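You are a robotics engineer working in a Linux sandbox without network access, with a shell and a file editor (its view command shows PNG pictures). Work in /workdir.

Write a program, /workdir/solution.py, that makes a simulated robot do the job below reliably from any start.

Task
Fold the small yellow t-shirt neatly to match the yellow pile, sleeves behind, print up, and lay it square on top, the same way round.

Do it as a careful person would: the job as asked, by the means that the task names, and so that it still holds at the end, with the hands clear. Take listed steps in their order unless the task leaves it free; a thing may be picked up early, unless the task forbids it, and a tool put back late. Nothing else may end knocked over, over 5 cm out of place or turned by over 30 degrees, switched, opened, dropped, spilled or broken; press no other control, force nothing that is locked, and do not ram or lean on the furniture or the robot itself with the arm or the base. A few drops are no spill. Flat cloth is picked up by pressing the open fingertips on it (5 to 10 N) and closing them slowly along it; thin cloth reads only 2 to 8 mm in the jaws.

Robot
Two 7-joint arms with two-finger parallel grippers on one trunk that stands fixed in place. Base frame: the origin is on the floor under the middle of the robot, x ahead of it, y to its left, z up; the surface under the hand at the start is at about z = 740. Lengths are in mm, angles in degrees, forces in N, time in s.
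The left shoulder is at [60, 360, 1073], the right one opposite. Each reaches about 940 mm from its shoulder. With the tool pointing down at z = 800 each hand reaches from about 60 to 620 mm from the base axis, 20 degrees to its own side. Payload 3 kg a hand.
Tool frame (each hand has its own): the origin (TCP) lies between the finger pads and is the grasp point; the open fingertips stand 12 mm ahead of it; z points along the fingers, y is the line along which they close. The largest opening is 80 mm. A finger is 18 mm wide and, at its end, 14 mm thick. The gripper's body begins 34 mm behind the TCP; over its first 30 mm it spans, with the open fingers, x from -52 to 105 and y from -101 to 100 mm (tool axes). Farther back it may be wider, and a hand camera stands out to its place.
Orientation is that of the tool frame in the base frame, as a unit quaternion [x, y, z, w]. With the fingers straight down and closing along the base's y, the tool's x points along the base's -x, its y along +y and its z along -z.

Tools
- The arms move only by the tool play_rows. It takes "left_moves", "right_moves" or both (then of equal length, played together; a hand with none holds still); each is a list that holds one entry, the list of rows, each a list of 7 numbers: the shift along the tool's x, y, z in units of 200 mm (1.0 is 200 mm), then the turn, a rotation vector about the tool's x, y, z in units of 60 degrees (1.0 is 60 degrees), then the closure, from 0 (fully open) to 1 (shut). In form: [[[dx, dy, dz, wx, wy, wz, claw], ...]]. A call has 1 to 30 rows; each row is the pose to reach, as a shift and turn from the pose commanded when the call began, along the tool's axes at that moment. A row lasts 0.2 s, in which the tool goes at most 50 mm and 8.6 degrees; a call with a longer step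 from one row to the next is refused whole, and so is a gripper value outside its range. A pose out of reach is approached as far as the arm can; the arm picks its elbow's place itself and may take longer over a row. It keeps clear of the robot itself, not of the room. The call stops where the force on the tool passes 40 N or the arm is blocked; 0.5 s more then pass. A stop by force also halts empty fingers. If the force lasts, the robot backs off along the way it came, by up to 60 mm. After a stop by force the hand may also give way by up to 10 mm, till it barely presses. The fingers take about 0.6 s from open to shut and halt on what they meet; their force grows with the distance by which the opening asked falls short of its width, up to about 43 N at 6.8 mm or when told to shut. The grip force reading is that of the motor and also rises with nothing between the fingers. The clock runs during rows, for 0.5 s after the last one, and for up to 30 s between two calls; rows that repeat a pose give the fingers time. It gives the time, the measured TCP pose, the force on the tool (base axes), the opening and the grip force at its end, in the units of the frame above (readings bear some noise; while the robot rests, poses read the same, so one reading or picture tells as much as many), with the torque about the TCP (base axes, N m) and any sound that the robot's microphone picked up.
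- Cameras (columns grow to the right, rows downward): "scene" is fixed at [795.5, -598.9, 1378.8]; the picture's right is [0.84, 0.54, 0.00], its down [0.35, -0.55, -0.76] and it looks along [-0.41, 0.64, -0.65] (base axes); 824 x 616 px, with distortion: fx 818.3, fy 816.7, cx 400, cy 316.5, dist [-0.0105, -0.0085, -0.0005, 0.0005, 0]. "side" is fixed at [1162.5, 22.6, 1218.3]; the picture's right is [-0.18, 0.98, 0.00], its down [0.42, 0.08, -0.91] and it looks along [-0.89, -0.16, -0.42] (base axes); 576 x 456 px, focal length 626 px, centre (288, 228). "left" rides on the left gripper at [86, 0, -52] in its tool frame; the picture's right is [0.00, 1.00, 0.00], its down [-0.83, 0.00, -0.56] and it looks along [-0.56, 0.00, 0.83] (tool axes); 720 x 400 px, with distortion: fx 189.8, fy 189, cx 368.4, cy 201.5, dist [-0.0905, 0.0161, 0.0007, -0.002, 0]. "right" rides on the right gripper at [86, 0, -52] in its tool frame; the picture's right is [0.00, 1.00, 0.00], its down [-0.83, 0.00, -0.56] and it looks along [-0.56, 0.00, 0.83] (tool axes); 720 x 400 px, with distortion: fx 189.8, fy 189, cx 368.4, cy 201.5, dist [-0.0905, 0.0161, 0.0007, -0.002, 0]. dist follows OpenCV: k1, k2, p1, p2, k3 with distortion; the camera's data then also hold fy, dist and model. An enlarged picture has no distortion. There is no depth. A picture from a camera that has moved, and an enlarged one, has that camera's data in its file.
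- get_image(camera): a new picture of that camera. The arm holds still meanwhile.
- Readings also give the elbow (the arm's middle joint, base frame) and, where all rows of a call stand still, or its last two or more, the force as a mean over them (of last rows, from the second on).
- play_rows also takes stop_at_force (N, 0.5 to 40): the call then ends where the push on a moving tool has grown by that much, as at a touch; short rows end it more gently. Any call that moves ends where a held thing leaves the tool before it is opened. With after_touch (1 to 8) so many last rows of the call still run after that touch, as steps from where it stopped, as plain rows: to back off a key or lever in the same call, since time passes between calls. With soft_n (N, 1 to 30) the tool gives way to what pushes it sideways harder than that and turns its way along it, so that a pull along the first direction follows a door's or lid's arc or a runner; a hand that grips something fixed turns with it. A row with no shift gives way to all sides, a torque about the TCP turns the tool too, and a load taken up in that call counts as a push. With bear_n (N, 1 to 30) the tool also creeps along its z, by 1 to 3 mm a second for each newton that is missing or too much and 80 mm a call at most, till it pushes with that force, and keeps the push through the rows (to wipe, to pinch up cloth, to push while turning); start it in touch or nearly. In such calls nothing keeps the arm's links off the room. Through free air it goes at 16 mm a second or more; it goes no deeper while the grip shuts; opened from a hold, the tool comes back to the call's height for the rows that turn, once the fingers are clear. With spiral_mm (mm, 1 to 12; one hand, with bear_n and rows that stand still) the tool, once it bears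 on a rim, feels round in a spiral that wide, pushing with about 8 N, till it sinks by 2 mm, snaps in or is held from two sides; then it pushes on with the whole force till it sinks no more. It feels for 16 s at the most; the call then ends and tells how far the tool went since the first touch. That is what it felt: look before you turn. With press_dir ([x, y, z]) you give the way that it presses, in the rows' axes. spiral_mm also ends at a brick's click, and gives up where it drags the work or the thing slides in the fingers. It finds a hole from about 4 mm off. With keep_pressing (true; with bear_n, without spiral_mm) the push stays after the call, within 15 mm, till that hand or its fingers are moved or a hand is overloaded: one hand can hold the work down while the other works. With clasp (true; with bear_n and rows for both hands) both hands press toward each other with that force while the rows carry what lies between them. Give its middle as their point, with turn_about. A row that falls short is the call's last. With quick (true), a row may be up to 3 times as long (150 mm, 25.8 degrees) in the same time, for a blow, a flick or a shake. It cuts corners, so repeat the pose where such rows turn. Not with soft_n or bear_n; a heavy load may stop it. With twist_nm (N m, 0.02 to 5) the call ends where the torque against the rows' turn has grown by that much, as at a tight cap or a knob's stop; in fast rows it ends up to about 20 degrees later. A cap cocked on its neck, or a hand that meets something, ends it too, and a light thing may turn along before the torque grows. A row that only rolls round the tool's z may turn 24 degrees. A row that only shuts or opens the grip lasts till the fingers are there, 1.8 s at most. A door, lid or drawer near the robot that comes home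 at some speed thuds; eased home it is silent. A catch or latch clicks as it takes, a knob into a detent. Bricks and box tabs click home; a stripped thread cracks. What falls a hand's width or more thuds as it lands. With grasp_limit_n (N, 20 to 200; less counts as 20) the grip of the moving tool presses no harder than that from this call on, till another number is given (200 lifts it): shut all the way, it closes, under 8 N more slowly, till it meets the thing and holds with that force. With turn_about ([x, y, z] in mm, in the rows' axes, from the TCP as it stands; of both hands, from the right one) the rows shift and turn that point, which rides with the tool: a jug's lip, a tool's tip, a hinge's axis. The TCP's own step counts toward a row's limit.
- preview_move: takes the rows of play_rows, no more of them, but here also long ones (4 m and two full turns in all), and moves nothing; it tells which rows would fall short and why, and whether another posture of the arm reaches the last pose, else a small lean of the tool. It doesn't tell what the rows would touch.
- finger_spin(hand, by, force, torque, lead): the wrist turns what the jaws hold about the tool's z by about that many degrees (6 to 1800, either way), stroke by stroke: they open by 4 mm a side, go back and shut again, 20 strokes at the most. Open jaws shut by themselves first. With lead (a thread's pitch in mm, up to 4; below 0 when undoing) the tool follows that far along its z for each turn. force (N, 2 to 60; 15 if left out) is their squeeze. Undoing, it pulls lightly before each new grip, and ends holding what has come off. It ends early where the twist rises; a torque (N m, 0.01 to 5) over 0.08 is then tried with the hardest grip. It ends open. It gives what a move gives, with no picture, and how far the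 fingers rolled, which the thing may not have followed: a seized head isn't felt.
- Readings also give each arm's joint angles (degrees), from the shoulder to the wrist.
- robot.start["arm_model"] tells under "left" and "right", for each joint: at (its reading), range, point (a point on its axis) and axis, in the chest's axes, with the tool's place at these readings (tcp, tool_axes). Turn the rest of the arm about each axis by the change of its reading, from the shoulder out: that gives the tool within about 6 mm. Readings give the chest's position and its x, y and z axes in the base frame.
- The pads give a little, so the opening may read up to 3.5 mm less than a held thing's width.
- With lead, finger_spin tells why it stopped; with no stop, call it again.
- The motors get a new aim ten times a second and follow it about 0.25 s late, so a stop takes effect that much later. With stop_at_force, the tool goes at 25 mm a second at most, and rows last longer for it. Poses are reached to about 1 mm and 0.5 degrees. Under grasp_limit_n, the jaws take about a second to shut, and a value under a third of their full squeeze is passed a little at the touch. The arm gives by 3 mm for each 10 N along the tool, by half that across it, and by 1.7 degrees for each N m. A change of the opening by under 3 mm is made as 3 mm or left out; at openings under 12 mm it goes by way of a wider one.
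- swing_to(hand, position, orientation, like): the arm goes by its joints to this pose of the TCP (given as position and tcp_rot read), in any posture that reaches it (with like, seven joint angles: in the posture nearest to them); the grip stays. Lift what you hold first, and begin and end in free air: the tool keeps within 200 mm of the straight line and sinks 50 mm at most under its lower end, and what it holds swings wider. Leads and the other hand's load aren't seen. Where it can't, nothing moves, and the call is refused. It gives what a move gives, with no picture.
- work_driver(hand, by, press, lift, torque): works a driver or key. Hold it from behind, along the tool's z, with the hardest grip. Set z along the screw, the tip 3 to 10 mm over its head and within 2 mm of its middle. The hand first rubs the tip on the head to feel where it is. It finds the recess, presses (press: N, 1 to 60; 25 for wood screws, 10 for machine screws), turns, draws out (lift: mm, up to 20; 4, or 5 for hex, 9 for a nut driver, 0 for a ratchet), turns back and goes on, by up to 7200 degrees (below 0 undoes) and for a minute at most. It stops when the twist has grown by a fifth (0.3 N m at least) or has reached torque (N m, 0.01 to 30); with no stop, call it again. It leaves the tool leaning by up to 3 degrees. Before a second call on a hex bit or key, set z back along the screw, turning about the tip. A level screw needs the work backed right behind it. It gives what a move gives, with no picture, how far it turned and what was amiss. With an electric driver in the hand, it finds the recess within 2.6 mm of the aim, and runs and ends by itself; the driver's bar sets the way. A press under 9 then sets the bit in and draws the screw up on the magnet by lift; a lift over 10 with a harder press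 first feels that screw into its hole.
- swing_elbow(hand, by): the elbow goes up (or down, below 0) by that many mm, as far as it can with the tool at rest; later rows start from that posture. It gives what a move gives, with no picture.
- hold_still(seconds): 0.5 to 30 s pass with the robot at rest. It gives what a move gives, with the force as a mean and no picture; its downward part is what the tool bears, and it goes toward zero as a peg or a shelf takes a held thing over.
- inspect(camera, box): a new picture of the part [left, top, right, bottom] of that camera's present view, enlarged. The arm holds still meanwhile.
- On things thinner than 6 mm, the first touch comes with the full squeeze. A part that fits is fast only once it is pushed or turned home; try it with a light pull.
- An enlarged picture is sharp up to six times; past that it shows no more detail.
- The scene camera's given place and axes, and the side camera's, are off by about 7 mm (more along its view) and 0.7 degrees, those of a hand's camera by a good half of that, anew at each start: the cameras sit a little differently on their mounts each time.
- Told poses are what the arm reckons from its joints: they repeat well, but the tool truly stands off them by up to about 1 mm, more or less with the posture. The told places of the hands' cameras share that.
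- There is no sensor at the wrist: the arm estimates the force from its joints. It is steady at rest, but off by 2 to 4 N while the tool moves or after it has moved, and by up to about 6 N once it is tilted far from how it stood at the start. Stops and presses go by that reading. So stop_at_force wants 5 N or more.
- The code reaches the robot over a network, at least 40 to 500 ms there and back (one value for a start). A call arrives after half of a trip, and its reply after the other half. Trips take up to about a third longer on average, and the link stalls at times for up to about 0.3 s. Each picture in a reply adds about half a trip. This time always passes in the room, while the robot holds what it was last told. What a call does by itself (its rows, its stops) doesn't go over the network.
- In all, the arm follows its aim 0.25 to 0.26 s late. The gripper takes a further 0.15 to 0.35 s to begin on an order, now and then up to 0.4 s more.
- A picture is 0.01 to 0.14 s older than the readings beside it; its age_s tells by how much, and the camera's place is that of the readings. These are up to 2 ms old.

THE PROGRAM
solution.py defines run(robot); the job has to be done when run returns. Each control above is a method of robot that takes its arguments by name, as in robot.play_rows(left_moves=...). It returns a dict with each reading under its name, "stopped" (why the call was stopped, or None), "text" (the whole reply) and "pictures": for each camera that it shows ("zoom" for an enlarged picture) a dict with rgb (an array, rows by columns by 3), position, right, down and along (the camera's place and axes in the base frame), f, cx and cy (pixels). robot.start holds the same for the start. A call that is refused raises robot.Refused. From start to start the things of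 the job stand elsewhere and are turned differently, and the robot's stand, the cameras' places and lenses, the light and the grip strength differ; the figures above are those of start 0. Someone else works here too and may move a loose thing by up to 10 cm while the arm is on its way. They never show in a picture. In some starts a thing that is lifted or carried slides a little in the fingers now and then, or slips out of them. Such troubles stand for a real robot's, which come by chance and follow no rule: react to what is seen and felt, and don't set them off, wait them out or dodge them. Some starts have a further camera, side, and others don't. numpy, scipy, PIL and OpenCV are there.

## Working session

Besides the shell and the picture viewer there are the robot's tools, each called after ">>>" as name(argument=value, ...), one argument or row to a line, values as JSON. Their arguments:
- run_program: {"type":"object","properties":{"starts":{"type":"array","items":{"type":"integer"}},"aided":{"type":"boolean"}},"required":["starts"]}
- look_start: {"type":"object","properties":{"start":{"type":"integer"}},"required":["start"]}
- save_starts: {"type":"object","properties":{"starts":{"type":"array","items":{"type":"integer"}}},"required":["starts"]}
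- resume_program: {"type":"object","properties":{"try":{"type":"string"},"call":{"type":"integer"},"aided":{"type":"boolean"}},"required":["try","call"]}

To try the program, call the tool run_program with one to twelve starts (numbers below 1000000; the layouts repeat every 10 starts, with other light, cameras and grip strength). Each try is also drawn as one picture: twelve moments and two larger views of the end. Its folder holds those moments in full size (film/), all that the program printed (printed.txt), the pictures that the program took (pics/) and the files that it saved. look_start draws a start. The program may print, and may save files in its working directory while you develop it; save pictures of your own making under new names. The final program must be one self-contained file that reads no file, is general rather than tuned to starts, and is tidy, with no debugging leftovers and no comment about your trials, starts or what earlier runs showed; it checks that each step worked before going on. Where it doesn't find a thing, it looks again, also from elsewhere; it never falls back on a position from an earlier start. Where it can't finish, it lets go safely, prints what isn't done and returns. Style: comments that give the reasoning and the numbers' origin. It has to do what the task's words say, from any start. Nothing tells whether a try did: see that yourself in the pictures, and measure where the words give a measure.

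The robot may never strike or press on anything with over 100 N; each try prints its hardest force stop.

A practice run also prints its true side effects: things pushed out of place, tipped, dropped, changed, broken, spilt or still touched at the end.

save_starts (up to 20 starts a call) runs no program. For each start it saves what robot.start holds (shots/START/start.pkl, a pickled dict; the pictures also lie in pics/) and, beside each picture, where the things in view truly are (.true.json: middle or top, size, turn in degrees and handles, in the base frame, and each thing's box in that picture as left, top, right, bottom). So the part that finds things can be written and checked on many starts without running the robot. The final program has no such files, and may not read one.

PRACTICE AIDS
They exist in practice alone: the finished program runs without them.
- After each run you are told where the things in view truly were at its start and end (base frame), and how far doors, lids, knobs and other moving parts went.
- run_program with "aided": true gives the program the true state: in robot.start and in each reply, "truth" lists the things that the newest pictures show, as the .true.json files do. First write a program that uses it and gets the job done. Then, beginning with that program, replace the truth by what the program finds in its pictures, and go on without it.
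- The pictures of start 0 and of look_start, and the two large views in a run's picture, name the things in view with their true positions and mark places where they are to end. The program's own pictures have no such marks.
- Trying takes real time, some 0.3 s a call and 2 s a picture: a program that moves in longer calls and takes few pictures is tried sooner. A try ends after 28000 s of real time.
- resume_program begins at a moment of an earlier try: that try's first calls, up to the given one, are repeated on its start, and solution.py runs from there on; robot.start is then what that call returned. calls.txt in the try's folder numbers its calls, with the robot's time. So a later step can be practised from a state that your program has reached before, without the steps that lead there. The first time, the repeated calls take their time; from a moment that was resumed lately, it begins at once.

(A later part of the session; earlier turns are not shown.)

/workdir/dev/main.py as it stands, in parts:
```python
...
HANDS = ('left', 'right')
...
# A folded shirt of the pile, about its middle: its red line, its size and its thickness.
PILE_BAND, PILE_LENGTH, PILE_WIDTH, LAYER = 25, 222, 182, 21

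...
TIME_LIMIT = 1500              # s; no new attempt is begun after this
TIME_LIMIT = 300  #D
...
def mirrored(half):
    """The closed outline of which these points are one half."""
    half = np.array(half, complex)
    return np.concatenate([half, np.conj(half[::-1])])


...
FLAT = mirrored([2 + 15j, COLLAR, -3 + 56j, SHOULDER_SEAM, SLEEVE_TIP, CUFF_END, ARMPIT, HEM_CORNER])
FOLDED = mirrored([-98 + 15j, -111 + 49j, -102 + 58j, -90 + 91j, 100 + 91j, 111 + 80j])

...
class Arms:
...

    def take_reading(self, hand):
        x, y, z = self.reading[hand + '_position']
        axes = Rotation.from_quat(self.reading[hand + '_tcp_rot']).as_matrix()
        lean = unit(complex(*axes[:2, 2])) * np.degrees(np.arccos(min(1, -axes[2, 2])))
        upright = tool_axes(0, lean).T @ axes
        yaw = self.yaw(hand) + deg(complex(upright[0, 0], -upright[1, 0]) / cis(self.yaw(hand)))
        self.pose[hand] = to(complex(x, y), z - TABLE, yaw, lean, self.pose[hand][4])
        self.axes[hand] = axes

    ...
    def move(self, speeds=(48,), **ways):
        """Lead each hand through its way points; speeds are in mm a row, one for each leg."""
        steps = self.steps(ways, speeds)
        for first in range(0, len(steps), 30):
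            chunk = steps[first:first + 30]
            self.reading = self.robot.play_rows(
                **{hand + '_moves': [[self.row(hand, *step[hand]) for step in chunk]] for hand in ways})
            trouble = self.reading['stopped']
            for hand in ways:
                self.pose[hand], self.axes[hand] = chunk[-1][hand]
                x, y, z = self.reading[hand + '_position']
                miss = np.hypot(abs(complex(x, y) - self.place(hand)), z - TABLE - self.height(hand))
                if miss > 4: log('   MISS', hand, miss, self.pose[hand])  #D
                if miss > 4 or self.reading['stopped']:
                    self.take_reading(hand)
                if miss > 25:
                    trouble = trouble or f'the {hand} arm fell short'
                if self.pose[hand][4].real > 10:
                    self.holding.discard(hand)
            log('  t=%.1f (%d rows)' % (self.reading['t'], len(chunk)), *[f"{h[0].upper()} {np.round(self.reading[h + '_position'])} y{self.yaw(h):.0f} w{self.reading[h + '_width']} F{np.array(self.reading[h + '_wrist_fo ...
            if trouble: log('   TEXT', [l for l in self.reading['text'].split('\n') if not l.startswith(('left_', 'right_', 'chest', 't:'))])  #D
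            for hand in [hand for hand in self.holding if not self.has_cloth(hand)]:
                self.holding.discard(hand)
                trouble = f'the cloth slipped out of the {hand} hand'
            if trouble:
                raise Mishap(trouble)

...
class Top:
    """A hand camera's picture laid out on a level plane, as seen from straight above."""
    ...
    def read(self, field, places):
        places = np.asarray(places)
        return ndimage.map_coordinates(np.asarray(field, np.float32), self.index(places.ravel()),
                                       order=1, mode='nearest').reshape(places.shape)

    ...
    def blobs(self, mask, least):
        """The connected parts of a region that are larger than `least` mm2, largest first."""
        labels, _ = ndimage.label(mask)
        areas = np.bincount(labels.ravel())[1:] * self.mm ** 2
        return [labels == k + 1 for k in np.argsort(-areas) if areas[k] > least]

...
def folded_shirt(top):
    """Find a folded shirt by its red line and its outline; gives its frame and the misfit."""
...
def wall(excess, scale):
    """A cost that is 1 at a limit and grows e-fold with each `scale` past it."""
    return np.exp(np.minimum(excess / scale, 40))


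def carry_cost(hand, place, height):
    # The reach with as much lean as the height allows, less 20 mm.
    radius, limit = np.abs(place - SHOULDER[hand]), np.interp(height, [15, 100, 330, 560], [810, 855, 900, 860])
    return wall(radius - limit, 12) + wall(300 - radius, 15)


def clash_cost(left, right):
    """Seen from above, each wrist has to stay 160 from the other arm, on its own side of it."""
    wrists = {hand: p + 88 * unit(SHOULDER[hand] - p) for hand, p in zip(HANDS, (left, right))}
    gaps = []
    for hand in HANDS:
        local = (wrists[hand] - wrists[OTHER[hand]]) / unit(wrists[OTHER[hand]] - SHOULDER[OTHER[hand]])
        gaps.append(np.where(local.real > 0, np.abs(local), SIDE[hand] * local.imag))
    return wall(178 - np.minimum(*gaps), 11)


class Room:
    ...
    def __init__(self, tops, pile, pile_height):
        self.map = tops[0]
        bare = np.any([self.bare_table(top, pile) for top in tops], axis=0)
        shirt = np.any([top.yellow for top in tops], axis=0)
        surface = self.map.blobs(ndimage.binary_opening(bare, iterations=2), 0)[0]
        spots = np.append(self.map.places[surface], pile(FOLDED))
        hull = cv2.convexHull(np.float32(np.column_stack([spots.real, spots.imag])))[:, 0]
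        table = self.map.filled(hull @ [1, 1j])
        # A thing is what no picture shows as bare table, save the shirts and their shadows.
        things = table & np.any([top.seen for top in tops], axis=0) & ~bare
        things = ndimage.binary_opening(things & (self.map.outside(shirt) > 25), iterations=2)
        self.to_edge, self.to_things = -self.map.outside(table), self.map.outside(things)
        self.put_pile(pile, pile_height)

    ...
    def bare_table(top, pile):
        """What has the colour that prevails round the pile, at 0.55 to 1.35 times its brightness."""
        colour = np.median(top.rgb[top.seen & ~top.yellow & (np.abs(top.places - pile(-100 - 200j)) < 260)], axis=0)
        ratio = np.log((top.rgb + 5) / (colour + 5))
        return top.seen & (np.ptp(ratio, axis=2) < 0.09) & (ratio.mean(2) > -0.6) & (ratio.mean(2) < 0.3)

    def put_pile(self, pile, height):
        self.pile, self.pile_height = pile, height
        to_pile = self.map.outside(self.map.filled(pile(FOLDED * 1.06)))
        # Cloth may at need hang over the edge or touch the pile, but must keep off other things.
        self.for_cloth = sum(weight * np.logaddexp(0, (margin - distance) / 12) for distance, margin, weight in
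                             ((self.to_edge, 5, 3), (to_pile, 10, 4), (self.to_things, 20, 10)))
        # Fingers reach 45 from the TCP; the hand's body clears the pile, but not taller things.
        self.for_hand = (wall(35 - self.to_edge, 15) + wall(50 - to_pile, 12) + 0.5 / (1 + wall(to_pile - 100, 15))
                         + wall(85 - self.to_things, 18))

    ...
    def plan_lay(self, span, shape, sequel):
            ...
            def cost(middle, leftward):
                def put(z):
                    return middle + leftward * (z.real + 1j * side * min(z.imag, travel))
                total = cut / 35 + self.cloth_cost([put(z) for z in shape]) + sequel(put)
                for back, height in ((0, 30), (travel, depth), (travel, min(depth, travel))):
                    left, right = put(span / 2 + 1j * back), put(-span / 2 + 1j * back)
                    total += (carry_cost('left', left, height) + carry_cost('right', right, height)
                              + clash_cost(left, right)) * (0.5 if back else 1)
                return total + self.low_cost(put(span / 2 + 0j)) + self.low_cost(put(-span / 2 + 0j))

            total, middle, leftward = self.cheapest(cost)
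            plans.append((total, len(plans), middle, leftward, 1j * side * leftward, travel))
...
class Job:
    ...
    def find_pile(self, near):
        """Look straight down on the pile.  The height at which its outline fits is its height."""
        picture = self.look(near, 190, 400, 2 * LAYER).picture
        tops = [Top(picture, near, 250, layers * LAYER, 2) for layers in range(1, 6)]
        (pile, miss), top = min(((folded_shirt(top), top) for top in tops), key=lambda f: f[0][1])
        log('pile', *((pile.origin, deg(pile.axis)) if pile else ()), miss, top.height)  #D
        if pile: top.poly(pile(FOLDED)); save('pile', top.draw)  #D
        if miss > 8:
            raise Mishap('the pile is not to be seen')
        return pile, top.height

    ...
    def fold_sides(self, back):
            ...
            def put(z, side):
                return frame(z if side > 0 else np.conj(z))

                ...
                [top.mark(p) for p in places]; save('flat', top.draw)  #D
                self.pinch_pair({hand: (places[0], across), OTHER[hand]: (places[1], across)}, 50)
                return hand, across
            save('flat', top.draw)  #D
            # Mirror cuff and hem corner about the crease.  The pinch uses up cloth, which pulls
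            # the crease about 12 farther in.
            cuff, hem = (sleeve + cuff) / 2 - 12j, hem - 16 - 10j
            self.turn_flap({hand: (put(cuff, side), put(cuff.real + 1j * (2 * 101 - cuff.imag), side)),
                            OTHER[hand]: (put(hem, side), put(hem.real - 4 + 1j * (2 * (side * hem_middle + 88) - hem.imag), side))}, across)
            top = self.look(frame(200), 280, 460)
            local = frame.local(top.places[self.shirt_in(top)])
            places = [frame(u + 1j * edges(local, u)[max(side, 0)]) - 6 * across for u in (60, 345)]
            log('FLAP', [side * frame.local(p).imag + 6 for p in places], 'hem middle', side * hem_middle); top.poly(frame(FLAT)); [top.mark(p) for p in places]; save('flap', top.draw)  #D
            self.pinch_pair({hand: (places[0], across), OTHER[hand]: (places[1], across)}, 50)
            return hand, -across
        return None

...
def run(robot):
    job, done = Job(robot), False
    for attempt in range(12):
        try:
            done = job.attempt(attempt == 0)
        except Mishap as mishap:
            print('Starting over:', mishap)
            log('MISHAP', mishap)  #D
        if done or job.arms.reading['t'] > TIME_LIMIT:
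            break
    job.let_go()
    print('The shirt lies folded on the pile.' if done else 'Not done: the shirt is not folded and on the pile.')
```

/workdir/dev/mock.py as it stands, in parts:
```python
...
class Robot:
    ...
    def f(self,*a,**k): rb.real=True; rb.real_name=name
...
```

View /workdir/w/m.png

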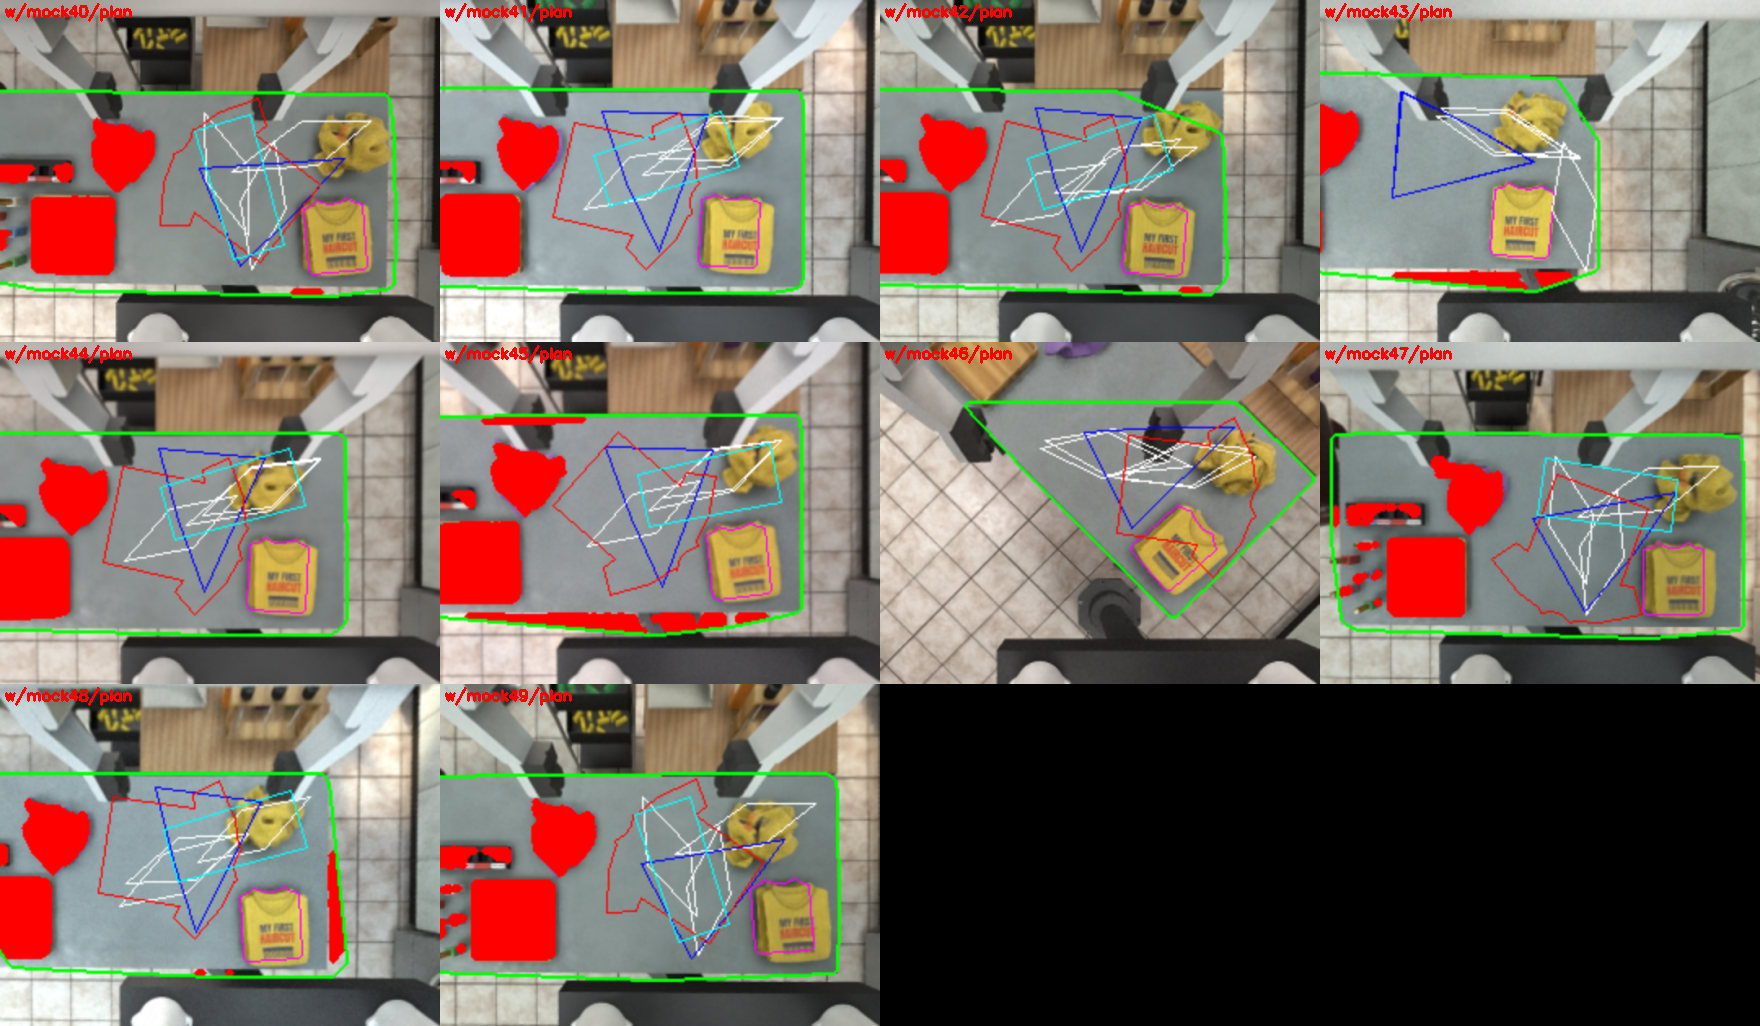

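View /workdir/w/m2.png

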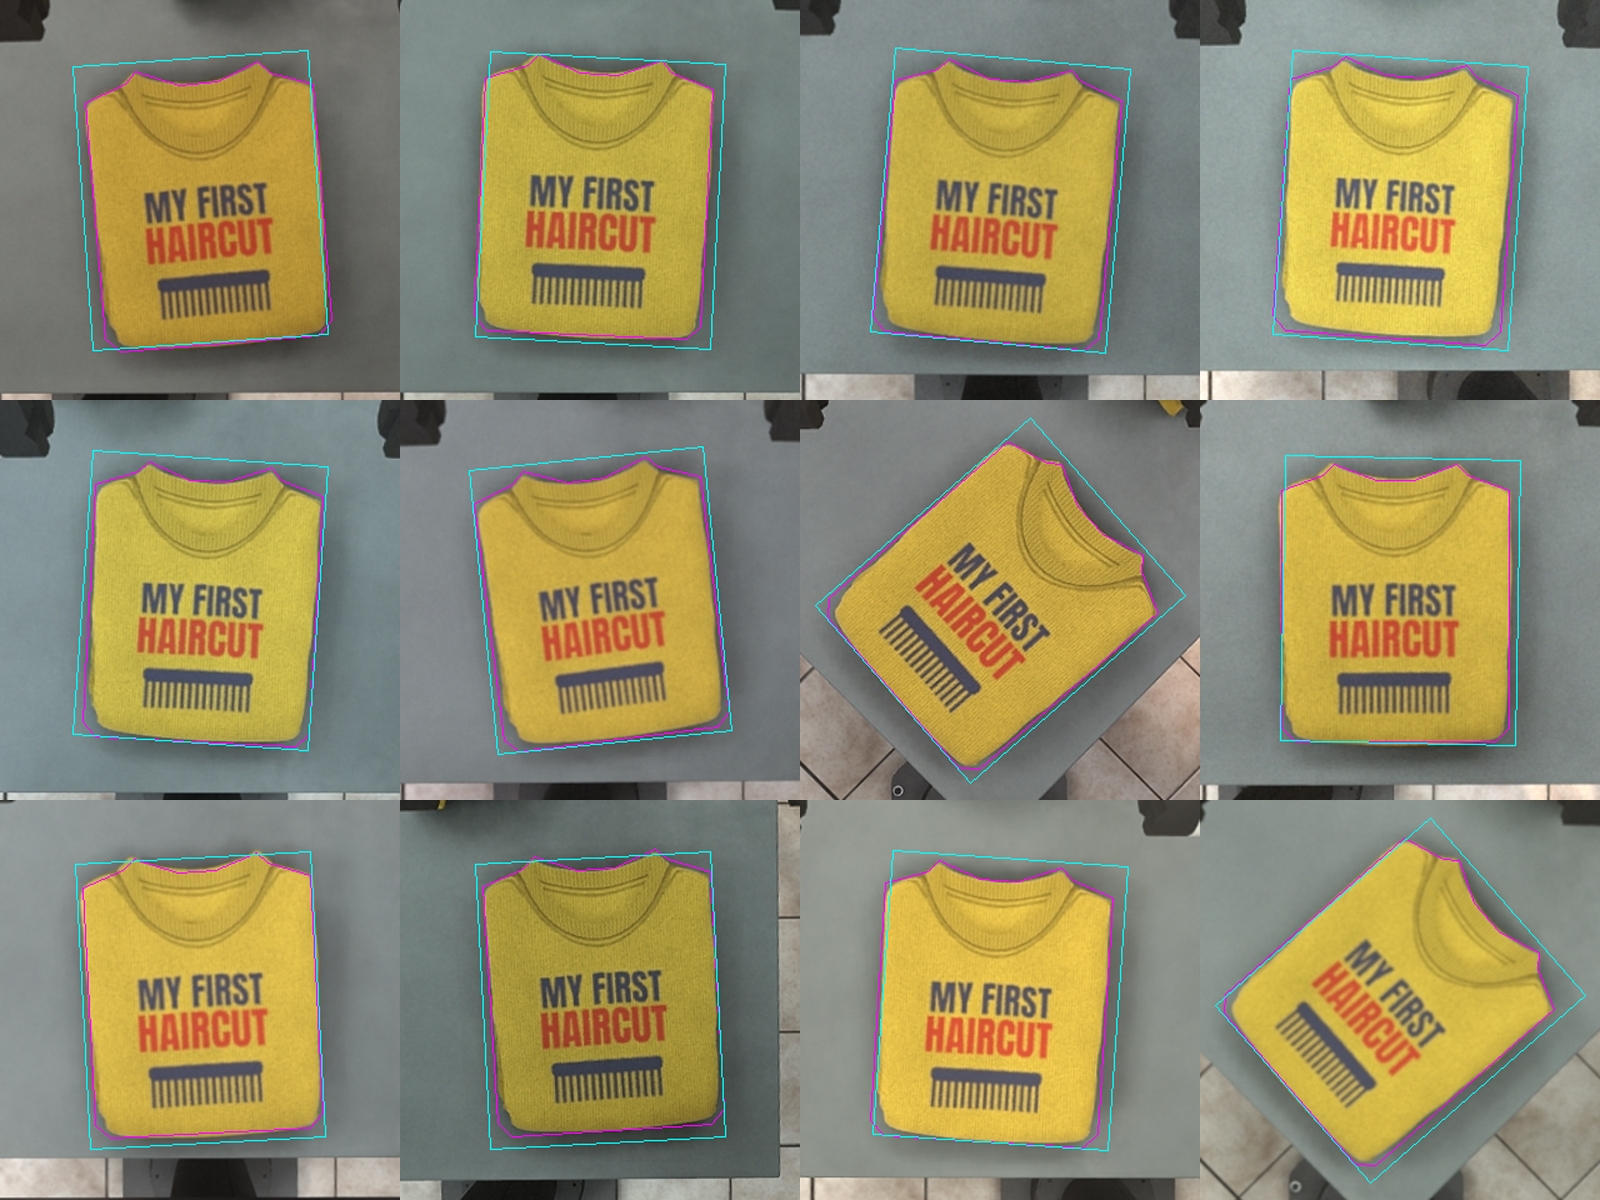

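```bash
cd /workdir && python3 - <<'E'
s=open('dev/main.py').read()
def rep(a,b,n=1):
    global s
    assert s.count(a)>=1,a
    s=s.replace(a,b)
rep("PILE_BAND, PILE_LENGTH, PILE_WIDTH, LAYER = 25, 222, 182, 21","PILE_BAND, PILE_LENGTH, PILE_WIDTH, LAYER = 27, 222, 183, 21")
rep("FOLDED = mirrored([-98 + 15j, -111 + 49j, -102 + 58j, -90 + 91j, 100 + 91j, 111 + 80j])","FOLDED = mirrored([-95 + 15j, -108 + 49j, -99 + 58j, -87 + 88j, 97 + 87j, 107 + 76j])")
rep("""        tops = [Top(picture, near, 250, layers * LAYER, 2) for layers in range(1, 6)]
        (pile, miss), top = min(((folded_shirt(top), top) for top in tops), key=lambda f: f[0][1])
""","""        # A shirt is widest halfway up its thickness.
        tops = [Top(picture, near, 250, (layers - 0.5) * LAYER, 2) for layers in range(2, 6)]
        (pile, miss), top = min(((folded_shirt(top), top) for top in tops), key=lambda f: f[0][1] + f[1].height / 30)
""")
rep("return pile, top.height","return pile, top.height + LAYER / 2")
rep("pile(FOLDED * 1.06)","pile(FOLDED * 1.09)")
rep("""        bare = np.any([self.bare_table(top, pile) for top in tops], axis=0)
        shirt = np.any([top.yellow for top in tops], axis=0)
        surface = self.map.blobs(ndimage.binary_opening(bare, iterations=2), 0)[0]
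        spots = np.append(self.map.places[surface], pile(FOLDED))
""","""        bare, seen = [self.bare_table(top, pile) for top in tops], np.sum([top.seen for top in tops], axis=0)
        # What lies off the table's plane shifts from picture to picture, so most must agree.
        agreed = np.sum([b | top.yellow & top.seen for b, top in zip(bare, tops)], axis=0) > 0.7 * seen
        bare, shirt = np.any(bare, axis=0), np.any([top.yellow for top in tops], axis=0)
        surface = self.map.blobs(ndimage.binary_opening(agreed, iterations=3), 0)[0]
        spots = np.append(self.map.places[surface], pile(FOLDED))
""")
rep("things = table & np.any([top.seen for top in tops], axis=0) & ~bare","things = table & (seen > 0) & ~bare")
rep("""                for back, height in ((0, 30), (travel, depth), (travel, min(depth, travel))):
                    left, right = put(span / 2 + 1j * back), put(-span / 2 + 1j * back)
                    total += (carry_cost('left', left, height) + carry_cost('right', right, height)
                              + clash_cost(left, right)) * (0.5 if back else 1)
""","""                for back, height in ((0, 30), (travel, depth), (travel, min(depth, travel))):
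                    left, right = put(span / 2 + 1j * back), put(-span / 2 + 1j * back)
                    total += (carry_cost('left', left, height) + carry_cost('right', right, height)
                              + clash_cost(left, right)) * (0.5 if back else 1)
                # At the end the wrists lean 70 ahead.
                total += clash_cost(put(span / 2 - 70j), put(-span / 2 - 70j))
""")
rep("""    return wall(178 - np.minimum(*gaps), 11)""","""    return wall(178 - np.minimum(*gaps), 11) + 0.3 * wall(178 - np.minimum(*gaps), 80)""")
rep("""            trouble = self.reading['stopped']
""","""            trouble = self.reading['stopped']
            if self.reading['t'] > TIME_LIMIT + 40: raise SystemExit  #D
""")
rep("""        except Mishap as mishap:
            print('Starting over:', mishap)
""","""        except SystemExit: return  #D
        except Mishap as mishap:
            print('Starting over:', mishap)
            job.arms.take_stock()
""")
rep("""    def take_reading(self, hand):""","""    def take_stock(self):
        \"\"\"After a call that broke off, go by what the jaws read.\"\"\"
        self.holding = {hand for hand in HANDS if 1 < self.reading[hand + '_width'] < 25}
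        for hand in HANDS:
            self.pose[hand][4] = 0 if hand in self.holding else max(40, self.reading[hand + '_width'])

    def take_reading(self, hand):""")
rep("side * hem_middle + 88","side * hem_middle + 92")
open('dev/main.py','w').write(s)
E
for s in 40 41 42 44 45 47 48 49; do python3 dev/mock.py $s 1 -1 2>&1 | tail -1; grep "^lay\|^drape\|!!\|^pile\|DIAG" w/mock$s/log.txt | cut -c1-110 | head -12; done; cp dev/main.py solution.py
```

```text
40 cpu 3.5 robot 125
pile (377.52-177.21j) -175.14 2.64 31.5
lay 0.86 (450-50j) 136.0 46.0 335.0
DIAG depth 298.45 along -99.3 apart 324.62 cost 0.18 left
lay 0.62 (363+194j) 72.0 -18.0 482.48
drape 0.73 (481+144j) 70.0 -1.0 left
pile (377.61-177.35j) -175.17 2.64 31.5
41 cpu 3.5 robot 131
pile (391.15-35.28j) 177.22 3.36 31.5
lay 1.88 (544+269j) 22.0 -68.0 335.0
DIAG depth 297.87 along -97.76 apart 323.54 cost 1.35 right
lay 1.14 (375+344j) 62.0 -28.0 482.48
drape 0.87 (525+131j) 108.0 -1.0 right
pile (391.49-35.46j) 177.07 3.22 31.5
42 cpu 3.7 robot 132
pile (369.04+7.9j) 175.17 2.65 31.5
lay 3.16 (526+300j) 24.0 -66.0 335.0
DIAG depth 298.18 along -98.34 apart 323.8 cost 1.81 right
lay 1.26 (393+362j) 66.0 -24.0 482.48
drape 1.47 (512+162j) 108.0 -1.0 right
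pile (368.99+7.9j) 174.98 2.68 31.5
44 cpu 3.6 robot 133
pile (385.46-0.47j) 177.34 3.18 31.5
lay 2.78 (538+293j) 22.0 -68.0 335.0
DIAG depth 297.87 along -97.76 apart 324.59 cost 1.68 right
lay 1.33 (369+375j) 64.0 -26.0 482.48
drape 1.11 (543+107j) 106.0 -1.0 right
pile (385.71-0.13j) 176.79 3.05 31.5
45 cpu 3.2 robot 133
pile (428.89-63.96j) -172.64 3.79 31.5
lay 2.88 (543+256j) 26.0 -64.0 335.0
DIAG depth 299.98 along -99.72 apart 325.4 cost 1.96 right
lay 1.16 (406+338j) 60.0 -30.0 482.48
drape 0.96 (519+143j) 110.0 -1.0 right
pile (428.61-63.89j) -172.81 3.71 31.5
47 cpu 3.1 robot 124
pile (372.7-232.32j) -179.97 3.5 31.5
lay 0.46 (462-100j) 138.0 48.0 335.0
DIAG depth 298.34 along -99.64 apart 323.98 cost 0.07 left
lay 1.07 (357+119j) 72.0 -18.0 482.48
drape 0.63 (532-19j) 82.0 -1.0 left
pile (372.89-231.87j) 179.84 3.3 31.5
48 cpu 3.0 robot 128
pile (364.6+20.14j) -176.55 3.75 31.5
lay 3.24 (700+262j) 74.0 164.0 335.0
DIAG depth 297.53 along -98.23 apart 324.96 cost 0.17 left
lay 0.77 (369+388j) 70.0 -20.0 482.48
drape 2.17 (531+106j) 66.0 -1.0 left
pile (364.54+20.21j) -176.83 3.62 31.5
49 cpu 3.3 robot 124
pile (389.91-197.1j) -176.54 2.33 31.5
lay 0.79 (456-62j) 138.0 48.0 335.0
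DIAG depth 299.46 along -98.64 apart 326.36 cost 0.14 left
lay 0.55 (363+182j) 74.0 -16.0 482.48
drape 0.7 (482+131j) 72.0 -1.0 left
pile (389.82-197.3j) -176.61 2.38 31.5
```

>>> run_program(
  starts=[60,61,62,64,65,67,68,69,70,72,77,78],
  aided=true,
)

```text
start 60: the program ran to its end; ended at 341 s after 101 calls; force stops 0; side effects: kid tee is still touched; picture: runs/011_start60/film.png
truly, at the start (base frame, mm): small yellow t-shirt middle [663.0, -218.0, 770.0], its own corners (two of the hem, then the upper outer ends) [[629.0, -236.0, 747.0], [657.0, -236.0, 741.0], [725.0, -300.0, 741.0], [628.0, -120.0, 741.0]], the middle of its top edge [704.0, -190.0, 741.0], 21% lying open; folded yellow t-shirt middle [382.0, -171.0, 771.0], turned -86.0 degrees; folded yellow t-shirt middle [394.0, -165.0, 750.0], turned -88.0 degrees; black bottle pump middle [952.0, -71.0, 816.0], turned 0.0 degrees; black bottle pump middle [952.0, -146.0, 816.0], turned 0.0 degrees; purple towel middle [644.0, 478.0, 761.0], its own corners [[745.0, 556.0, 746.0], [662.0, 473.0, 742.0], [703.0, 387.0, 743.0], [509.0, 494.0, 743.0]], 29% lying open; black bottle pump middle [952.0, -221.0, 816.0], turned 0.0 degrees
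truly, at the end (base frame, mm): small yellow t-shirt middle [476.0, 16.0, 756.0], its own corners (two of the hem, then the upper outer ends) [[590.0, -159.0, 752.0], [651.0, 18.0, 773.0], [452.0, 147.0, 747.0], [405.0, 81.0, 775.0]], the middle of its top edge [306.0, 98.0, 771.0], 42% lying open; folded yellow t-shirt middle [394.0, -165.0, 750.0], turned -88.0 degrees; folded yellow t-shirt middle [382.0, -171.0, 771.0], turned -86.0 degrees; black bottle pump middle [952.0, -71.0, 816.0], turned 0.0 degrees; black bottle pump middle [952.0, -146.0, 816.0], turned 0.0 degrees; black bottle pump middle [952.0, -221.0, 816.0], turned 0.0 degrees; purple towel middle [644.0, 478.0, 761.0], its own corners [[745.0, 556.0, 746.0], [662.0, 473.0, 742.0], [703.0, 387.0, 743.0], [509.0, 494.0, 743.0]], 29% lying open; orange backbar bottle middle [1039.0, -45.0, 801.0], turned -4.0 degrees; purple backbar bottle middle [1039.0, -140.0, 801.0], turned 3.0 degrees
Starting over: the left arm fell short

start 61: the program ran to its end; ended at 154 s after 62 calls; force stops 0; side effects: none; picture: runs/011_start61/film.png
truly, at the start (base frame, mm): small yellow t-shirt middle [699.0, -44.0, 770.0], its own corners (two of the hem, then the upper outer ends) [[665.0, -61.0, 747.0], [692.0, -62.0, 741.0], [760.0, -127.0, 741.0], [666.0, 55.0, 741.0]], the middle of its top edge [740.0, -16.0, 741.0], 21% lying open; black bottle pump middle [952.0, 29.0, 816.0], turned 0.0 degrees; folded yellow t-shirt middle [388.0, -41.0, 771.0], turned -93.0 degrees; black bottle pump middle [952.0, -46.0, 816.0], turned 0.0 degrees; folded yellow t-shirt middle [398.0, -41.0, 750.0], turned -96.0 degrees
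truly, at the end (base frame, mm): small yellow t-shirt middle [610.0, 191.0, 752.0], its own corners (two of the hem, then the upper outer ends) [[662.0, 117.0, 761.0], [686.0, 70.0, 742.0], [626.0, -17.0, 741.0], [507.0, 383.0, 759.0]], the middle of its top edge [535.0, 175.0, 742.0], 47% lying open; purple towel middle [644.0, 578.0, 761.0], its own corners [[745.0, 656.0, 746.0], [661.0, 573.0, 742.0], [703.0, 487.0, 743.0], [509.0, 594.0, 743.0]], 29% lying open; bamboo towel tray middle [380.0, 720.0, 751.0], turned -90.0 degrees
Starting over: the left arm fell short
Starting over: the right arm fell short
Starting over: the right arm fell short
Starting over: the right arm fell short
Starting over: the right arm fell short
Starting over: the right arm fell short
Starting over: the right arm fell short
Starting over: the right arm fell short
Starting over: the right arm fell short
Starting over: the right arm fell short
Starting over: the right arm fell short
Starting over: the right arm fell short
Not done: the shirt is not folded and on the pile.

start 62: the program ran to its end; ended at 85 s after 24 calls; force stops 10, the hardest at 46 N; side effects: none; picture: runs/011_start62/film.png
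truly, at the start (base frame, mm): small yellow t-shirt middle [692.0, -65.0, 770.0], its own corners (two of the hem, then the upper outer ends) [[654.0, -68.0, 747.0], [679.0, -80.0, 741.0], [716.0, -166.0, 741.0], [700.0, 38.0, 741.0]], the middle of its top edge [741.0, -56.0, 741.0], 21% lying open; folded yellow t-shirt middle [371.0, 6.0, 771.0], turned -95.0 degrees; folded yellow t-shirt middle [381.0, 4.0, 750.0], turned -98.0 degrees
truly, at the end (base frame, mm): small yellow t-shirt middle [519.0, 253.0, 768.0], its own corners (two of the hem, then the upper outer ends) [[498.0, 238.0, 741.0], [523.0, 306.0, 745.0], [507.0, 193.0, 741.0], [439.0, 274.0, 741.0]], the middle of its top edge [587.0, 286.0, 741.0], 20% lying open; purple towel middle [644.0, 628.0, 761.0], its own corners [[745.0, 706.0, 746.0], [661.0, 623.0, 742.0], [703.0, 537.0, 743.0], [509.0, 644.0, 743.0]], 29% lying open; bamboo towel tray middle [380.0, 770.0, 751.0], turned -90.0 degrees
Starting over: the right arm fell short
Starting over: the right arm fell short
Starting over: stopped in row 21 (right hand): the force on the tool passed its limit at 40 N (the readings are from after the stop) (hand on the other arm); the commanded pose is now the measured one
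Starting over: stopped in row 22 (left hand): the force on the tool passed its limit at 40 N (the readings are from after the stop); the commanded pose is now the measured one
Starting over: stopped in row 22 (left hand): the force on the tool passed its limit at 40 N (the readings are from after the stop) (hand on the other arm); the commanded pose is now the measured one
Starting over: stopped in row 22 (right hand): the force on the tool passed its limit at 40 N (the readings are from after the stop) (hand on the other arm); the commanded pose is now the measured one
Starting over: stopped in row 23 (left hand): the force on the tool passed its limit at 46 N (the readings are from after the stop) (hand on the other arm); the commanded pose is now the measured one
Starting over: stopped in row 23 (left hand): the force on the tool passed its limit at 46 N (the readings are from after the stop) (hand on the other arm); the commanded pose is now the measured one
Starting over: stopped in row 22 (right hand): the force on the tool passed its limit at 40 N (the readings are from after the stop); the commanded pose is now the measured one
Starting over: stopped in row 21 (left hand): the force on the tool passed its limit at 40 N (the readings are from after the stop) (hand on the other arm); the commanded pose is now the measured one
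Starting over: stopped in row 22 (left hand): the force on the tool passed its limit at 40 N (the readings are from after the stop) (hand on the other arm); the commanded pose is now the measured one
Starting over: stopped in row 21 (left hand): the force on the tool passed its limit at 40 N (the readings are from after the stop) (hand on the other arm); the commanded pose is now the measured one
Not done: the shirt is not folded and on the pile.

start 64: the program ran to its end; ended at 88 s after 29 calls; force stops 9, the hardest at 48 N; side effects: none; picture: runs/011_start64/film.png
truly, at the start (base frame, mm): small yellow t-shirt middle [662.0, 44.0, 770.0], its own corners (two of the hem, then the upper outer ends) [[624.0, 40.0, 747.0], [650.0, 29.0, 741.0], [691.0, -54.0, 741.0], [665.0, 148.0, 741.0]], the middle of its top edge [710.0, 56.0, 741.0], 21% lying open; folded yellow t-shirt middle [388.0, 2.0, 771.0], turned -94.0 degrees; black bottle pump middle [952.0, -71.0, 816.0], turned 0.0 degrees
truly, at the end (base frame, mm): small yellow t-shirt middle [500.0, 266.0, 776.0], its own corners (two of the hem, then the upper outer ends) [[488.0, 330.0, 771.0], [420.0, 327.0, 742.0], [493.0, 376.0, 742.0], [524.0, 331.0, 795.0]], the middle of its top edge [583.0, 247.0, 748.0], 19% lying open; purple towel middle [644.0, 627.0, 761.0], its own corners [[746.0, 705.0, 746.0], [662.0, 623.0, 742.0], [704.0, 536.0, 743.0], [509.0, 644.0, 743.0]], 29% lying open; bamboo towel tray middle [380.0, 770.0, 751.0], turned -90.0 degrees
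Starting over: the right arm fell short
Starting over: the right arm fell short
Starting over: stopped in row 14 (left hand): the force on the tool passed its limit at 43 N (the readings are from after the stop) (hand on the other arm); the commanded pose is now the measured one
Starting over: the right arm fell short
Starting over: stopped in row 12 (right hand): the force on the tool passed its limit at 40 N (the readings are from after the stop) (hand on the other arm); the commanded pose is now the measured one
Starting over: stopped in row 13 (right hand): the force on the tool passed its limit at 40 N (the readings are from after the stop) (hand on the other arm); the commanded pose is now the measured one
Starting over: stopped in row 14 (right hand): the force on the tool passed its limit at 40 N (the readings are from after the stop); the commanded pose is now the measured one
Starting over: stopped in row 14 (right hand): the force on the tool passed its limit at 40 N (the readings are from after the stop) (hand on the other arm); the commanded pose is now the measured one
Starting over: stopped in row 14 (right hand): the force on the tool passed its limit at 40 N (the readings are from after the stop); the commanded pose is now the measured one
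Starting over: stopped in row 15 (left hand): the force on the tool passed its limit at 45 N (the readings are from after the stop) (hand on the other arm); the commanded pose is now the measured one
Starting over: stopped in row 14 (left hand): the force on the tool passed its limit at 48 N (the readings are from after the stop); the commanded pose is now the measured one
Starting over: stopped in row 14 (left hand): the force on the tool passed its limit at 40 N (the readings are from after the stop) (hand on the other arm); the commanded pose is now the measured one
Not done: the shirt is not folded and on the pile.

start 65: the program ran to its end; ended at 138 s after 41 calls; force stops 0; side effects: none; picture: runs/011_start65/film.png
truly, at the start (base frame, mm): small yellow t-shirt middle [731.0, -117.0, 770.0], its own corners (two of the hem, then the upper outer ends) [[697.0, -134.0, 747.0], [724.0, -135.0, 741.0], [792.0, -200.0, 741.0], [698.0, -18.0, 741.0]], the middle of its top edge [772.0, -89.0, 741.0], 22% lying open; folded yellow t-shirt middle [430.0, -63.0, 771.0], turned -84.0 degrees; folded yellow t-shirt middle [441.0, -54.0, 750.0], turned -86.0 degrees
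truly, at the end (base frame, mm): small yellow t-shirt middle [745.0, 3.0, 758.0], its own corners (two of the hem, then the upper outer ends) [[752.0, -2.0, 750.0], [728.0, 67.0, 752.0], [749.0, 70.0, 741.0], [577.0, 50.0, 747.0]], the middle of its top edge [696.0, 136.0, 752.0], 32% lying open; bamboo towel tray middle [430.0, 720.0, 751.0], turned -90.0 degrees; purple towel middle [694.0, 578.0, 761.0], its own corners [[795.0, 656.0, 746.0], [711.0, 574.0, 742.0], [753.0, 487.0, 743.0], [559.0, 594.0, 743.0]], 29% lying open
Starting over: the right arm fell short
Starting over: the left arm fell short
Starting over: the right arm fell short
Starting over: the left arm fell short
Starting over: the right arm fell short
Starting over: the left arm fell short
Starting over: the left arm fell short
Starting over: the right arm fell short
Starting over: the left arm fell short
Starting over: the right arm fell short
Starting over: the left arm fell short
Starting over: the left arm fell short
Not done: the shirt is not folded and on the pile.

start 67: the program ran to its end; ended at 344 s after 93 calls; force stops 0; side effects: none; picture: runs/011_start67/film.png
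truly, at the start (base frame, mm): small yellow t-shirt middle [659.0, -272.0, 770.0], its own corners (two of the hem, then the upper outer ends) [[629.0, -295.0, 747.0], [656.0, -291.0, 741.0], [735.0, -342.0, 741.0], [609.0, -181.0, 741.0]], the middle of its top edge [695.0, -237.0, 741.0], 21% lying open; folded yellow t-shirt middle [375.0, -236.0, 771.0], turned -91.0 degrees; folded yellow t-shirt middle [385.0, -234.0, 750.0], turned -93.0 degrees
truly, at the end (base frame, mm): small yellow t-shirt middle [619.0, -20.0, 751.0], its own corners (two of the hem, then the upper outer ends) [[518.0, -229.0, 741.0], [627.0, -197.0, 749.0], [588.0, 110.0, 752.0], [652.0, 56.0, 745.0]], the middle of its top edge [659.0, 171.0, 744.0], 51% lying open; black bottle pump middle [952.0, -171.0, 816.0], turned 0.0 degrees; black bottle pump middle [952.0, -246.0, 816.0], turned 0.0 degrees; black bottle pump middle [952.0, -321.0, 816.0], turned 0.0 degrees; purple towel middle [644.0, 378.0, 761.0], its own corners [[745.0, 456.0, 746.0], [662.0, 373.0, 742.0], [704.0, 287.0, 743.0], [509.0, 394.0, 743.0]], 29% lying open; folded yellow t-shirt middle [375.0, -236.0, 771.0], turned -91.0 degrees; folded yellow t-shirt middle [385.0, -234.0, 750.0], turned -93.0 degrees; purple backbar bottle middle [1039.0, -240.0, 801.0], turned 3.0 degrees; orange backbar bottle middle [1039.0, -145.0, 801.0], turned -4.0 degrees; green backbar bottle middle [1039.0, -335.0, 801.0], turned 2.0 degrees
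Starting over: the left arm fell short

start 68: the program ran to its end; ended at 151 s after 48 calls; force stops 0; side effects: none; picture: runs/011_start68/film.png
truly, at the start (base frame, mm): small yellow t-shirt middle [678.0, 50.0, 770.0], its own corners (two of the hem, then the upper outer ends) [[640.0, 47.0, 747.0], [665.0, 35.0, 741.0], [702.0, -50.0, 741.0], [685.0, 153.0, 741.0]], the middle of its top edge [727.0, 59.0, 741.0], 21% lying open; folded yellow t-shirt middle [359.0, 22.0, 771.0], turned -87.0 degrees; folded yellow t-shirt middle [369.0, 27.0, 750.0], turned -90.0 degrees
truly, at the end (base frame, mm): small yellow t-shirt middle [439.0, 451.0, 763.0], its own corners (two of the hem, then the upper outer ends) [[447.0, 415.0, 772.0], [545.0, 452.0, 753.0], [494.0, 399.0, 741.0], [441.0, 314.0, 757.0]], the middle of its top edge [488.0, 343.0, 750.0], 25% lying open; purple towel middle [644.0, 678.0, 761.0], its own corners [[745.0, 756.0, 746.0], [661.0, 673.0, 742.0], [703.0, 587.0, 743.0], [509.0, 694.0, 743.0]], 29% lying open
Starting over: the tail lies out of reach
Starting over: the tail lies out of reach
Starting over: the tail lies out of reach
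Starting over: the tail lies out of reach
Starting over: the tail lies out of reach
Starting over: the tail lies out of reach
Starting over: the tail lies out of reach
Starting over: the tail lies out of reach
Starting over: the tail lies out of reach
Starting over: the tail lies out of reach
Starting over: the tail lies out of reach
Starting over: the tail lies out of reach
Not done: the shirt is not folded and on the pile.

start 69: the program crashed; ended at 131 s after 47 calls; force stops 0; side effects: none; picture: runs/011_start69/film.png
truly, at the start (base frame, mm): small yellow t-shirt middle [644.0, -107.0, 771.0], its own corners (two of the hem, then the upper outer ends) [[610.0, -124.0, 747.0], [637.0, -125.0, 741.0], [705.0, -190.0, 741.0], [611.0, -8.0, 741.0]], the middle of its top edge [685.0, -79.0, 741.0], 21% lying open; folded yellow t-shirt middle [383.0, -195.0, 771.0], turned -87.0 degrees; folded yellow t-shirt middle [394.0, -189.0, 750.0], turned -90.0 degrees
truly, at the end (base frame, mm): small yellow t-shirt middle [488.0, 140.0, 745.0], its own corners (two of the hem, then the upper outer ends) [[487.0, -109.0, 741.0], [331.0, 30.0, 757.0], [420.0, 311.0, 769.0], [733.0, 92.0, 744.0]], the middle of its top edge [593.0, 304.0, 742.0], 82% lying open; purple towel middle [644.0, 478.0, 761.0], its own corners [[745.0, 556.0, 746.0], [662.0, 473.0, 742.0], [703.0, 387.0, 743.0], [509.0, 494.0, 743.0]], 29% lying open; bamboo towel tray middle [380.0, 620.0, 751.0], turned -90.0 degrees; folded yellow t-shirt middle [383.0, -195.0, 771.0], turned -87.0 degrees; folded yellow t-shirt middle [394.0, -189.0, 750.0], turned -90.0 degrees
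Starting over: the left arm fell short
Starting over: the left arm fell short
Starting over: the left arm fell short
Starting over: the left arm fell short
Starting over: the left arm fell short
Starting over: the left arm fell short
Starting over: the left arm fell short
Starting over: the left arm fell short
Starting over: the left arm fell short
Starting over: the left arm fell short
Starting over: the left arm fell short
Starting over: the left arm fell short
Traceback (most recent call last):
  File "solution.py", line 1036, in run
    job.let_go()
    ~~~~~~~~~~^^
  File "solution.py", line 1021, in let_go
    arms.move(**{hand: [to(gap=80), arms.rise(hand), parked(hand)] for hand in HANDS})
    ~~~~~~~~~^^^^^^^^^^^^^^^^^^^^^^^^^^^^^^^^^^^^^^^^^^^^^^^^^^^^^^^^^^^^^^^^^^^^^^^^^
  File "solution.py", line 258, in move
    raise Mishap(trouble)
<run_path>.Mishap: the left arm fell short

start 70: the program ran to its end; ended at 343 s after 93 calls; force stops 0; side effects: kid tee is still touched; picture: runs/011_start70/film.png
truly, at the start (base frame, mm): small yellow t-shirt middle [663.0, -218.0, 770.0], its own corners (two of the hem, then the upper outer ends) [[629.0, -236.0, 747.0], [657.0, -236.0, 741.0], [725.0, -300.0, 741.0], [628.0, -120.0, 741.0]], the middle of its top edge [704.0, -190.0, 741.0], 21% lying open; folded yellow t-shirt middle [382.0, -171.0, 771.0], turned -86.0 degrees; folded yellow t-shirt middle [394.0, -165.0, 750.0], turned -88.0 degrees; black bottle pump middle [952.0, -71.0, 816.0], turned 0.0 degrees
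truly, at the end (base frame, mm): small yellow t-shirt middle [645.0, -20.0, 761.0], its own corners (two of the hem, then the upper outer ends) [[524.0, -79.0, 757.0], [699.0, -232.0, 814.0], [707.0, 76.0, 741.0], [569.0, 196.0, 765.0]], the middle of its top edge [621.0, 18.0, 742.0], 45% lying open; black bottle pump middle [952.0, -221.0, 816.0], turned 0.0 degrees; black bottle pump middle [952.0, -146.0, 816.0], turned 0.0 degrees; black bottle pump middle [952.0, -71.0, 816.0], turned 0.0 degrees; purple towel middle [644.0, 478.0, 761.0], its own corners [[745.0, 556.0, 746.0], [662.0, 473.0, 742.0], [703.0, 387.0, 743.0], [509.0, 494.0, 743.0]], 29% lying open; folded yellow t-shirt middle [382.0, -171.0, 771.0], turned -86.0 degrees; folded yellow t-shirt middle [394.0, -165.0, 750.0], turned -88.0 degrees; green backbar bottle middle [1039.0, -235.0, 801.0], turned 2.0 degrees; purple backbar bottle middle [1039.0, -140.0, 801.0], turned 3.0 degrees; orange backbar bottle middle [1039.0, -45.0, 801.0], turned -4.0 degrees
Starting over: the left arm fell short
Starting over: the right arm fell short

start 72: the program ran to its end; ended at 87 s after 24 calls; force stops 9, the hardest at 40 N; side effects: none; picture: runs/011_start72/film.png
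truly, at the start (base frame, mm): small yellow t-shirt middle [692.0, -65.0, 770.0], its own corners (two of the hem, then the upper outer ends) [[654.0, -68.0, 747.0], [679.0, -80.0, 741.0], [716.0, -166.0, 741.0], [700.0, 38.0, 741.0]], the middle of its top edge [741.0, -56.0, 741.0], 21% lying open; folded yellow t-shirt middle [371.0, 6.0, 771.0], turned -95.0 degrees; folded yellow t-shirt middle [381.0, 4.0, 750.0], turned -98.0 degrees
truly, at the end (base frame, mm): small yellow t-shirt middle [490.0, 247.0, 771.0], its own corners (two of the hem, then the upper outer ends) [[483.0, 196.0, 742.0], [510.0, 321.0, 757.0], [463.0, 208.0, 741.0], [412.0, 314.0, 741.0]], the middle of its top edge [551.0, 264.0, 742.0], 20% lying open; purple towel middle [644.0, 628.0, 761.0], its own corners [[745.0, 706.0, 746.0], [661.0, 623.0, 742.0], [703.0, 537.0, 743.0], [509.0, 644.0, 743.0]], 29% lying open; bamboo towel tray middle [380.0, 770.0, 751.0], turned -90.0 degrees
Starting over: the right arm fell short
Starting over: the right arm fell short
Starting over: stopped in row 20 (left hand): the force on the tool passed its limit at 40 N (the readings are from after the stop) (hand on the other arm); the commanded pose is now the measured one
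Starting over: stopped in row 21 (right hand): the force on the tool passed its limit at 40 N (the readings are from after the stop); the commanded pose is now the measured one
Starting over: the right arm fell short
Starting over: stopped in row 21 (left hand): the force on the tool passed its limit at 40 N (the readings are from after the stop) (hand on the other arm); the commanded pose is now the measured one
Starting over: stopped in row 22 (left hand): the force on the tool passed its limit at 40 N (the readings are from after the stop) (hand on the other arm); the commanded pose is now the measured one
Starting over: stopped in row 21 (left hand): the force on the tool passed its limit at 40 N (the readings are from after the stop) (hand on the other arm); the commanded pose is now the measured one
Starting over: stopped in row 20 (right hand): the force on the tool passed its limit at 40 N (the readings are from after the stop); the commanded pose is now the measured one
Starting over: stopped in row 22 (left hand): the force on the tool passed its limit at 40 N (the readings are from after the stop); the commanded pose is now the measured one
Starting over: stopped in row 22 (right hand): the force on the tool passed its limit at 40 N (the readings are from after the stop) (hand on the other arm); the commanded pose is now the measured one
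Starting over: stopped in row 22 (right hand): the force on the tool passed its limit at 40 N (the readings are from after the stop) (hand on the other arm); the commanded pose is now the measured one
Not done: the shirt is not folded and on the pile.

start 77: the program ran to its end; ended at 149 s after 50 calls; force stops 0; side effects: none; picture: runs/011_start77/film.png
truly, at the start (base frame, mm): small yellow t-shirt middle [659.0, -272.0, 770.0], its own corners (two of the hem, then the upper outer ends) [[629.0, -295.0, 747.0], [656.0, -291.0, 741.0], [735.0, -342.0, 741.0], [609.0, -181.0, 741.0]], the middle of its top edge [695.0, -237.0, 741.0], 21% lying open; folded yellow t-shirt middle [375.0, -236.0, 771.0], turned -91.0 degrees; folded yellow t-shirt middle [385.0, -234.0, 750.0], turned -93.0 degrees
truly, at the end (base frame, mm): small yellow t-shirt middle [569.0, -26.0, 775.0], its own corners (two of the hem, then the upper outer ends) [[579.0, -28.0, 741.0], [599.0, 38.0, 750.0], [653.0, -55.0, 749.0], [490.0, -41.0, 741.0]], the middle of its top edge [565.0, 35.0, 767.0], 17% lying open; bamboo towel tray middle [380.0, 520.0, 751.0], turned -90.0 degrees; blue primer bottle middle [385.0, 688.0, 777.0], turned -96.0 degrees; white top coat bottle middle [475.0, 688.0, 777.0], turned -86.0 degrees; folded yellow t-shirt middle [375.0, -236.0, 771.0], turned -91.0 degrees; black bottle holder middle [570.0, 652.0, 751.0], turned -90.0 degrees; green cuticle gel bottle middle [295.0, 688.0, 777.0], turned -85.0 degrees; purple towel middle [644.0, 378.0, 761.0], its own corners [[745.0, 456.0, 746.0], [662.0, 373.0, 742.0], [704.0, 287.0, 743.0], [509.0, 394.0, 743.0]], 29% lying open; folded yellow t-shirt middle [385.0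, -234.0, 750.0], turned -93.0 degrees; red color coat bottle middle [430.0, 754.0, 777.0], turned -93.0 degrees; pink base coat bottle middle [340.0, 754.0, 777.0], turned -87.0 degrees
Starting over: the left arm fell short
Starting over: the left arm fell short
Starting over: the left arm fell short
Starting over: the left arm fell short
Starting over: the left arm fell short
Starting over: the left arm fell short
Starting over: the left arm fell short
Starting over: the left arm fell short
Starting over: the left arm fell short
Starting over: the left arm fell short
Starting over: the left arm fell short
Starting over: the left arm fell short
Not done: the shirt is not folded and on the pile.

start 78: the program ran to its end; ended at 63 s after 29 calls; force stops 0; side effects: none; picture: runs/011_start78/film.png
truly, at the start (base frame, mm): small yellow t-shirt middle [678.0, 49.0, 770.0], its own corners (two of the hem, then the upper outer ends) [[640.0, 46.0, 747.0], [665.0, 35.0, 741.0], [702.0, -51.0, 741.0], [686.0, 153.0, 741.0]], the middle of its top edge [727.0, 59.0, 741.0], 21% lying open; folded yellow t-shirt middle [359.0, 22.0, 771.0], turned -87.0 degrees; folded yellow t-shirt middle [369.0, 27.0, 750.0], turned -90.0 degrees
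truly, at the end (base frame, mm): small yellow t-shirt middle [439.0, 349.0, 778.0], its own corners (two of the hem, then the upper outer ends) [[455.0, 337.0, 758.0], [404.0, 345.0, 741.0], [430.0, 416.0, 744.0], [428.0, 410.0, 759.0]], the middle of its top edge [519.0, 336.0, 762.0], 15% lying open; purple towel middle [644.0, 677.0, 761.0], its own corners [[746.0, 755.0, 746.0], [662.0, 673.0, 742.0], [704.0, 586.0, 743.0], [509.0, 694.0, 743.0]], 29% lying open
Starting over: the right arm fell short
Starting over: the right arm fell short
Starting over: the right arm fell short
Starting over: the right arm fell short
Starting over: the right arm fell short
Starting over: the right arm fell short
Starting over: the right arm fell short
Starting over: the right arm fell short
Starting over: the right arm fell short
Starting over: the right arm fell short
Starting over: the right arm fell short
Starting over: the right arm fell short
Not done: the shirt is not folded and on the pile.
```

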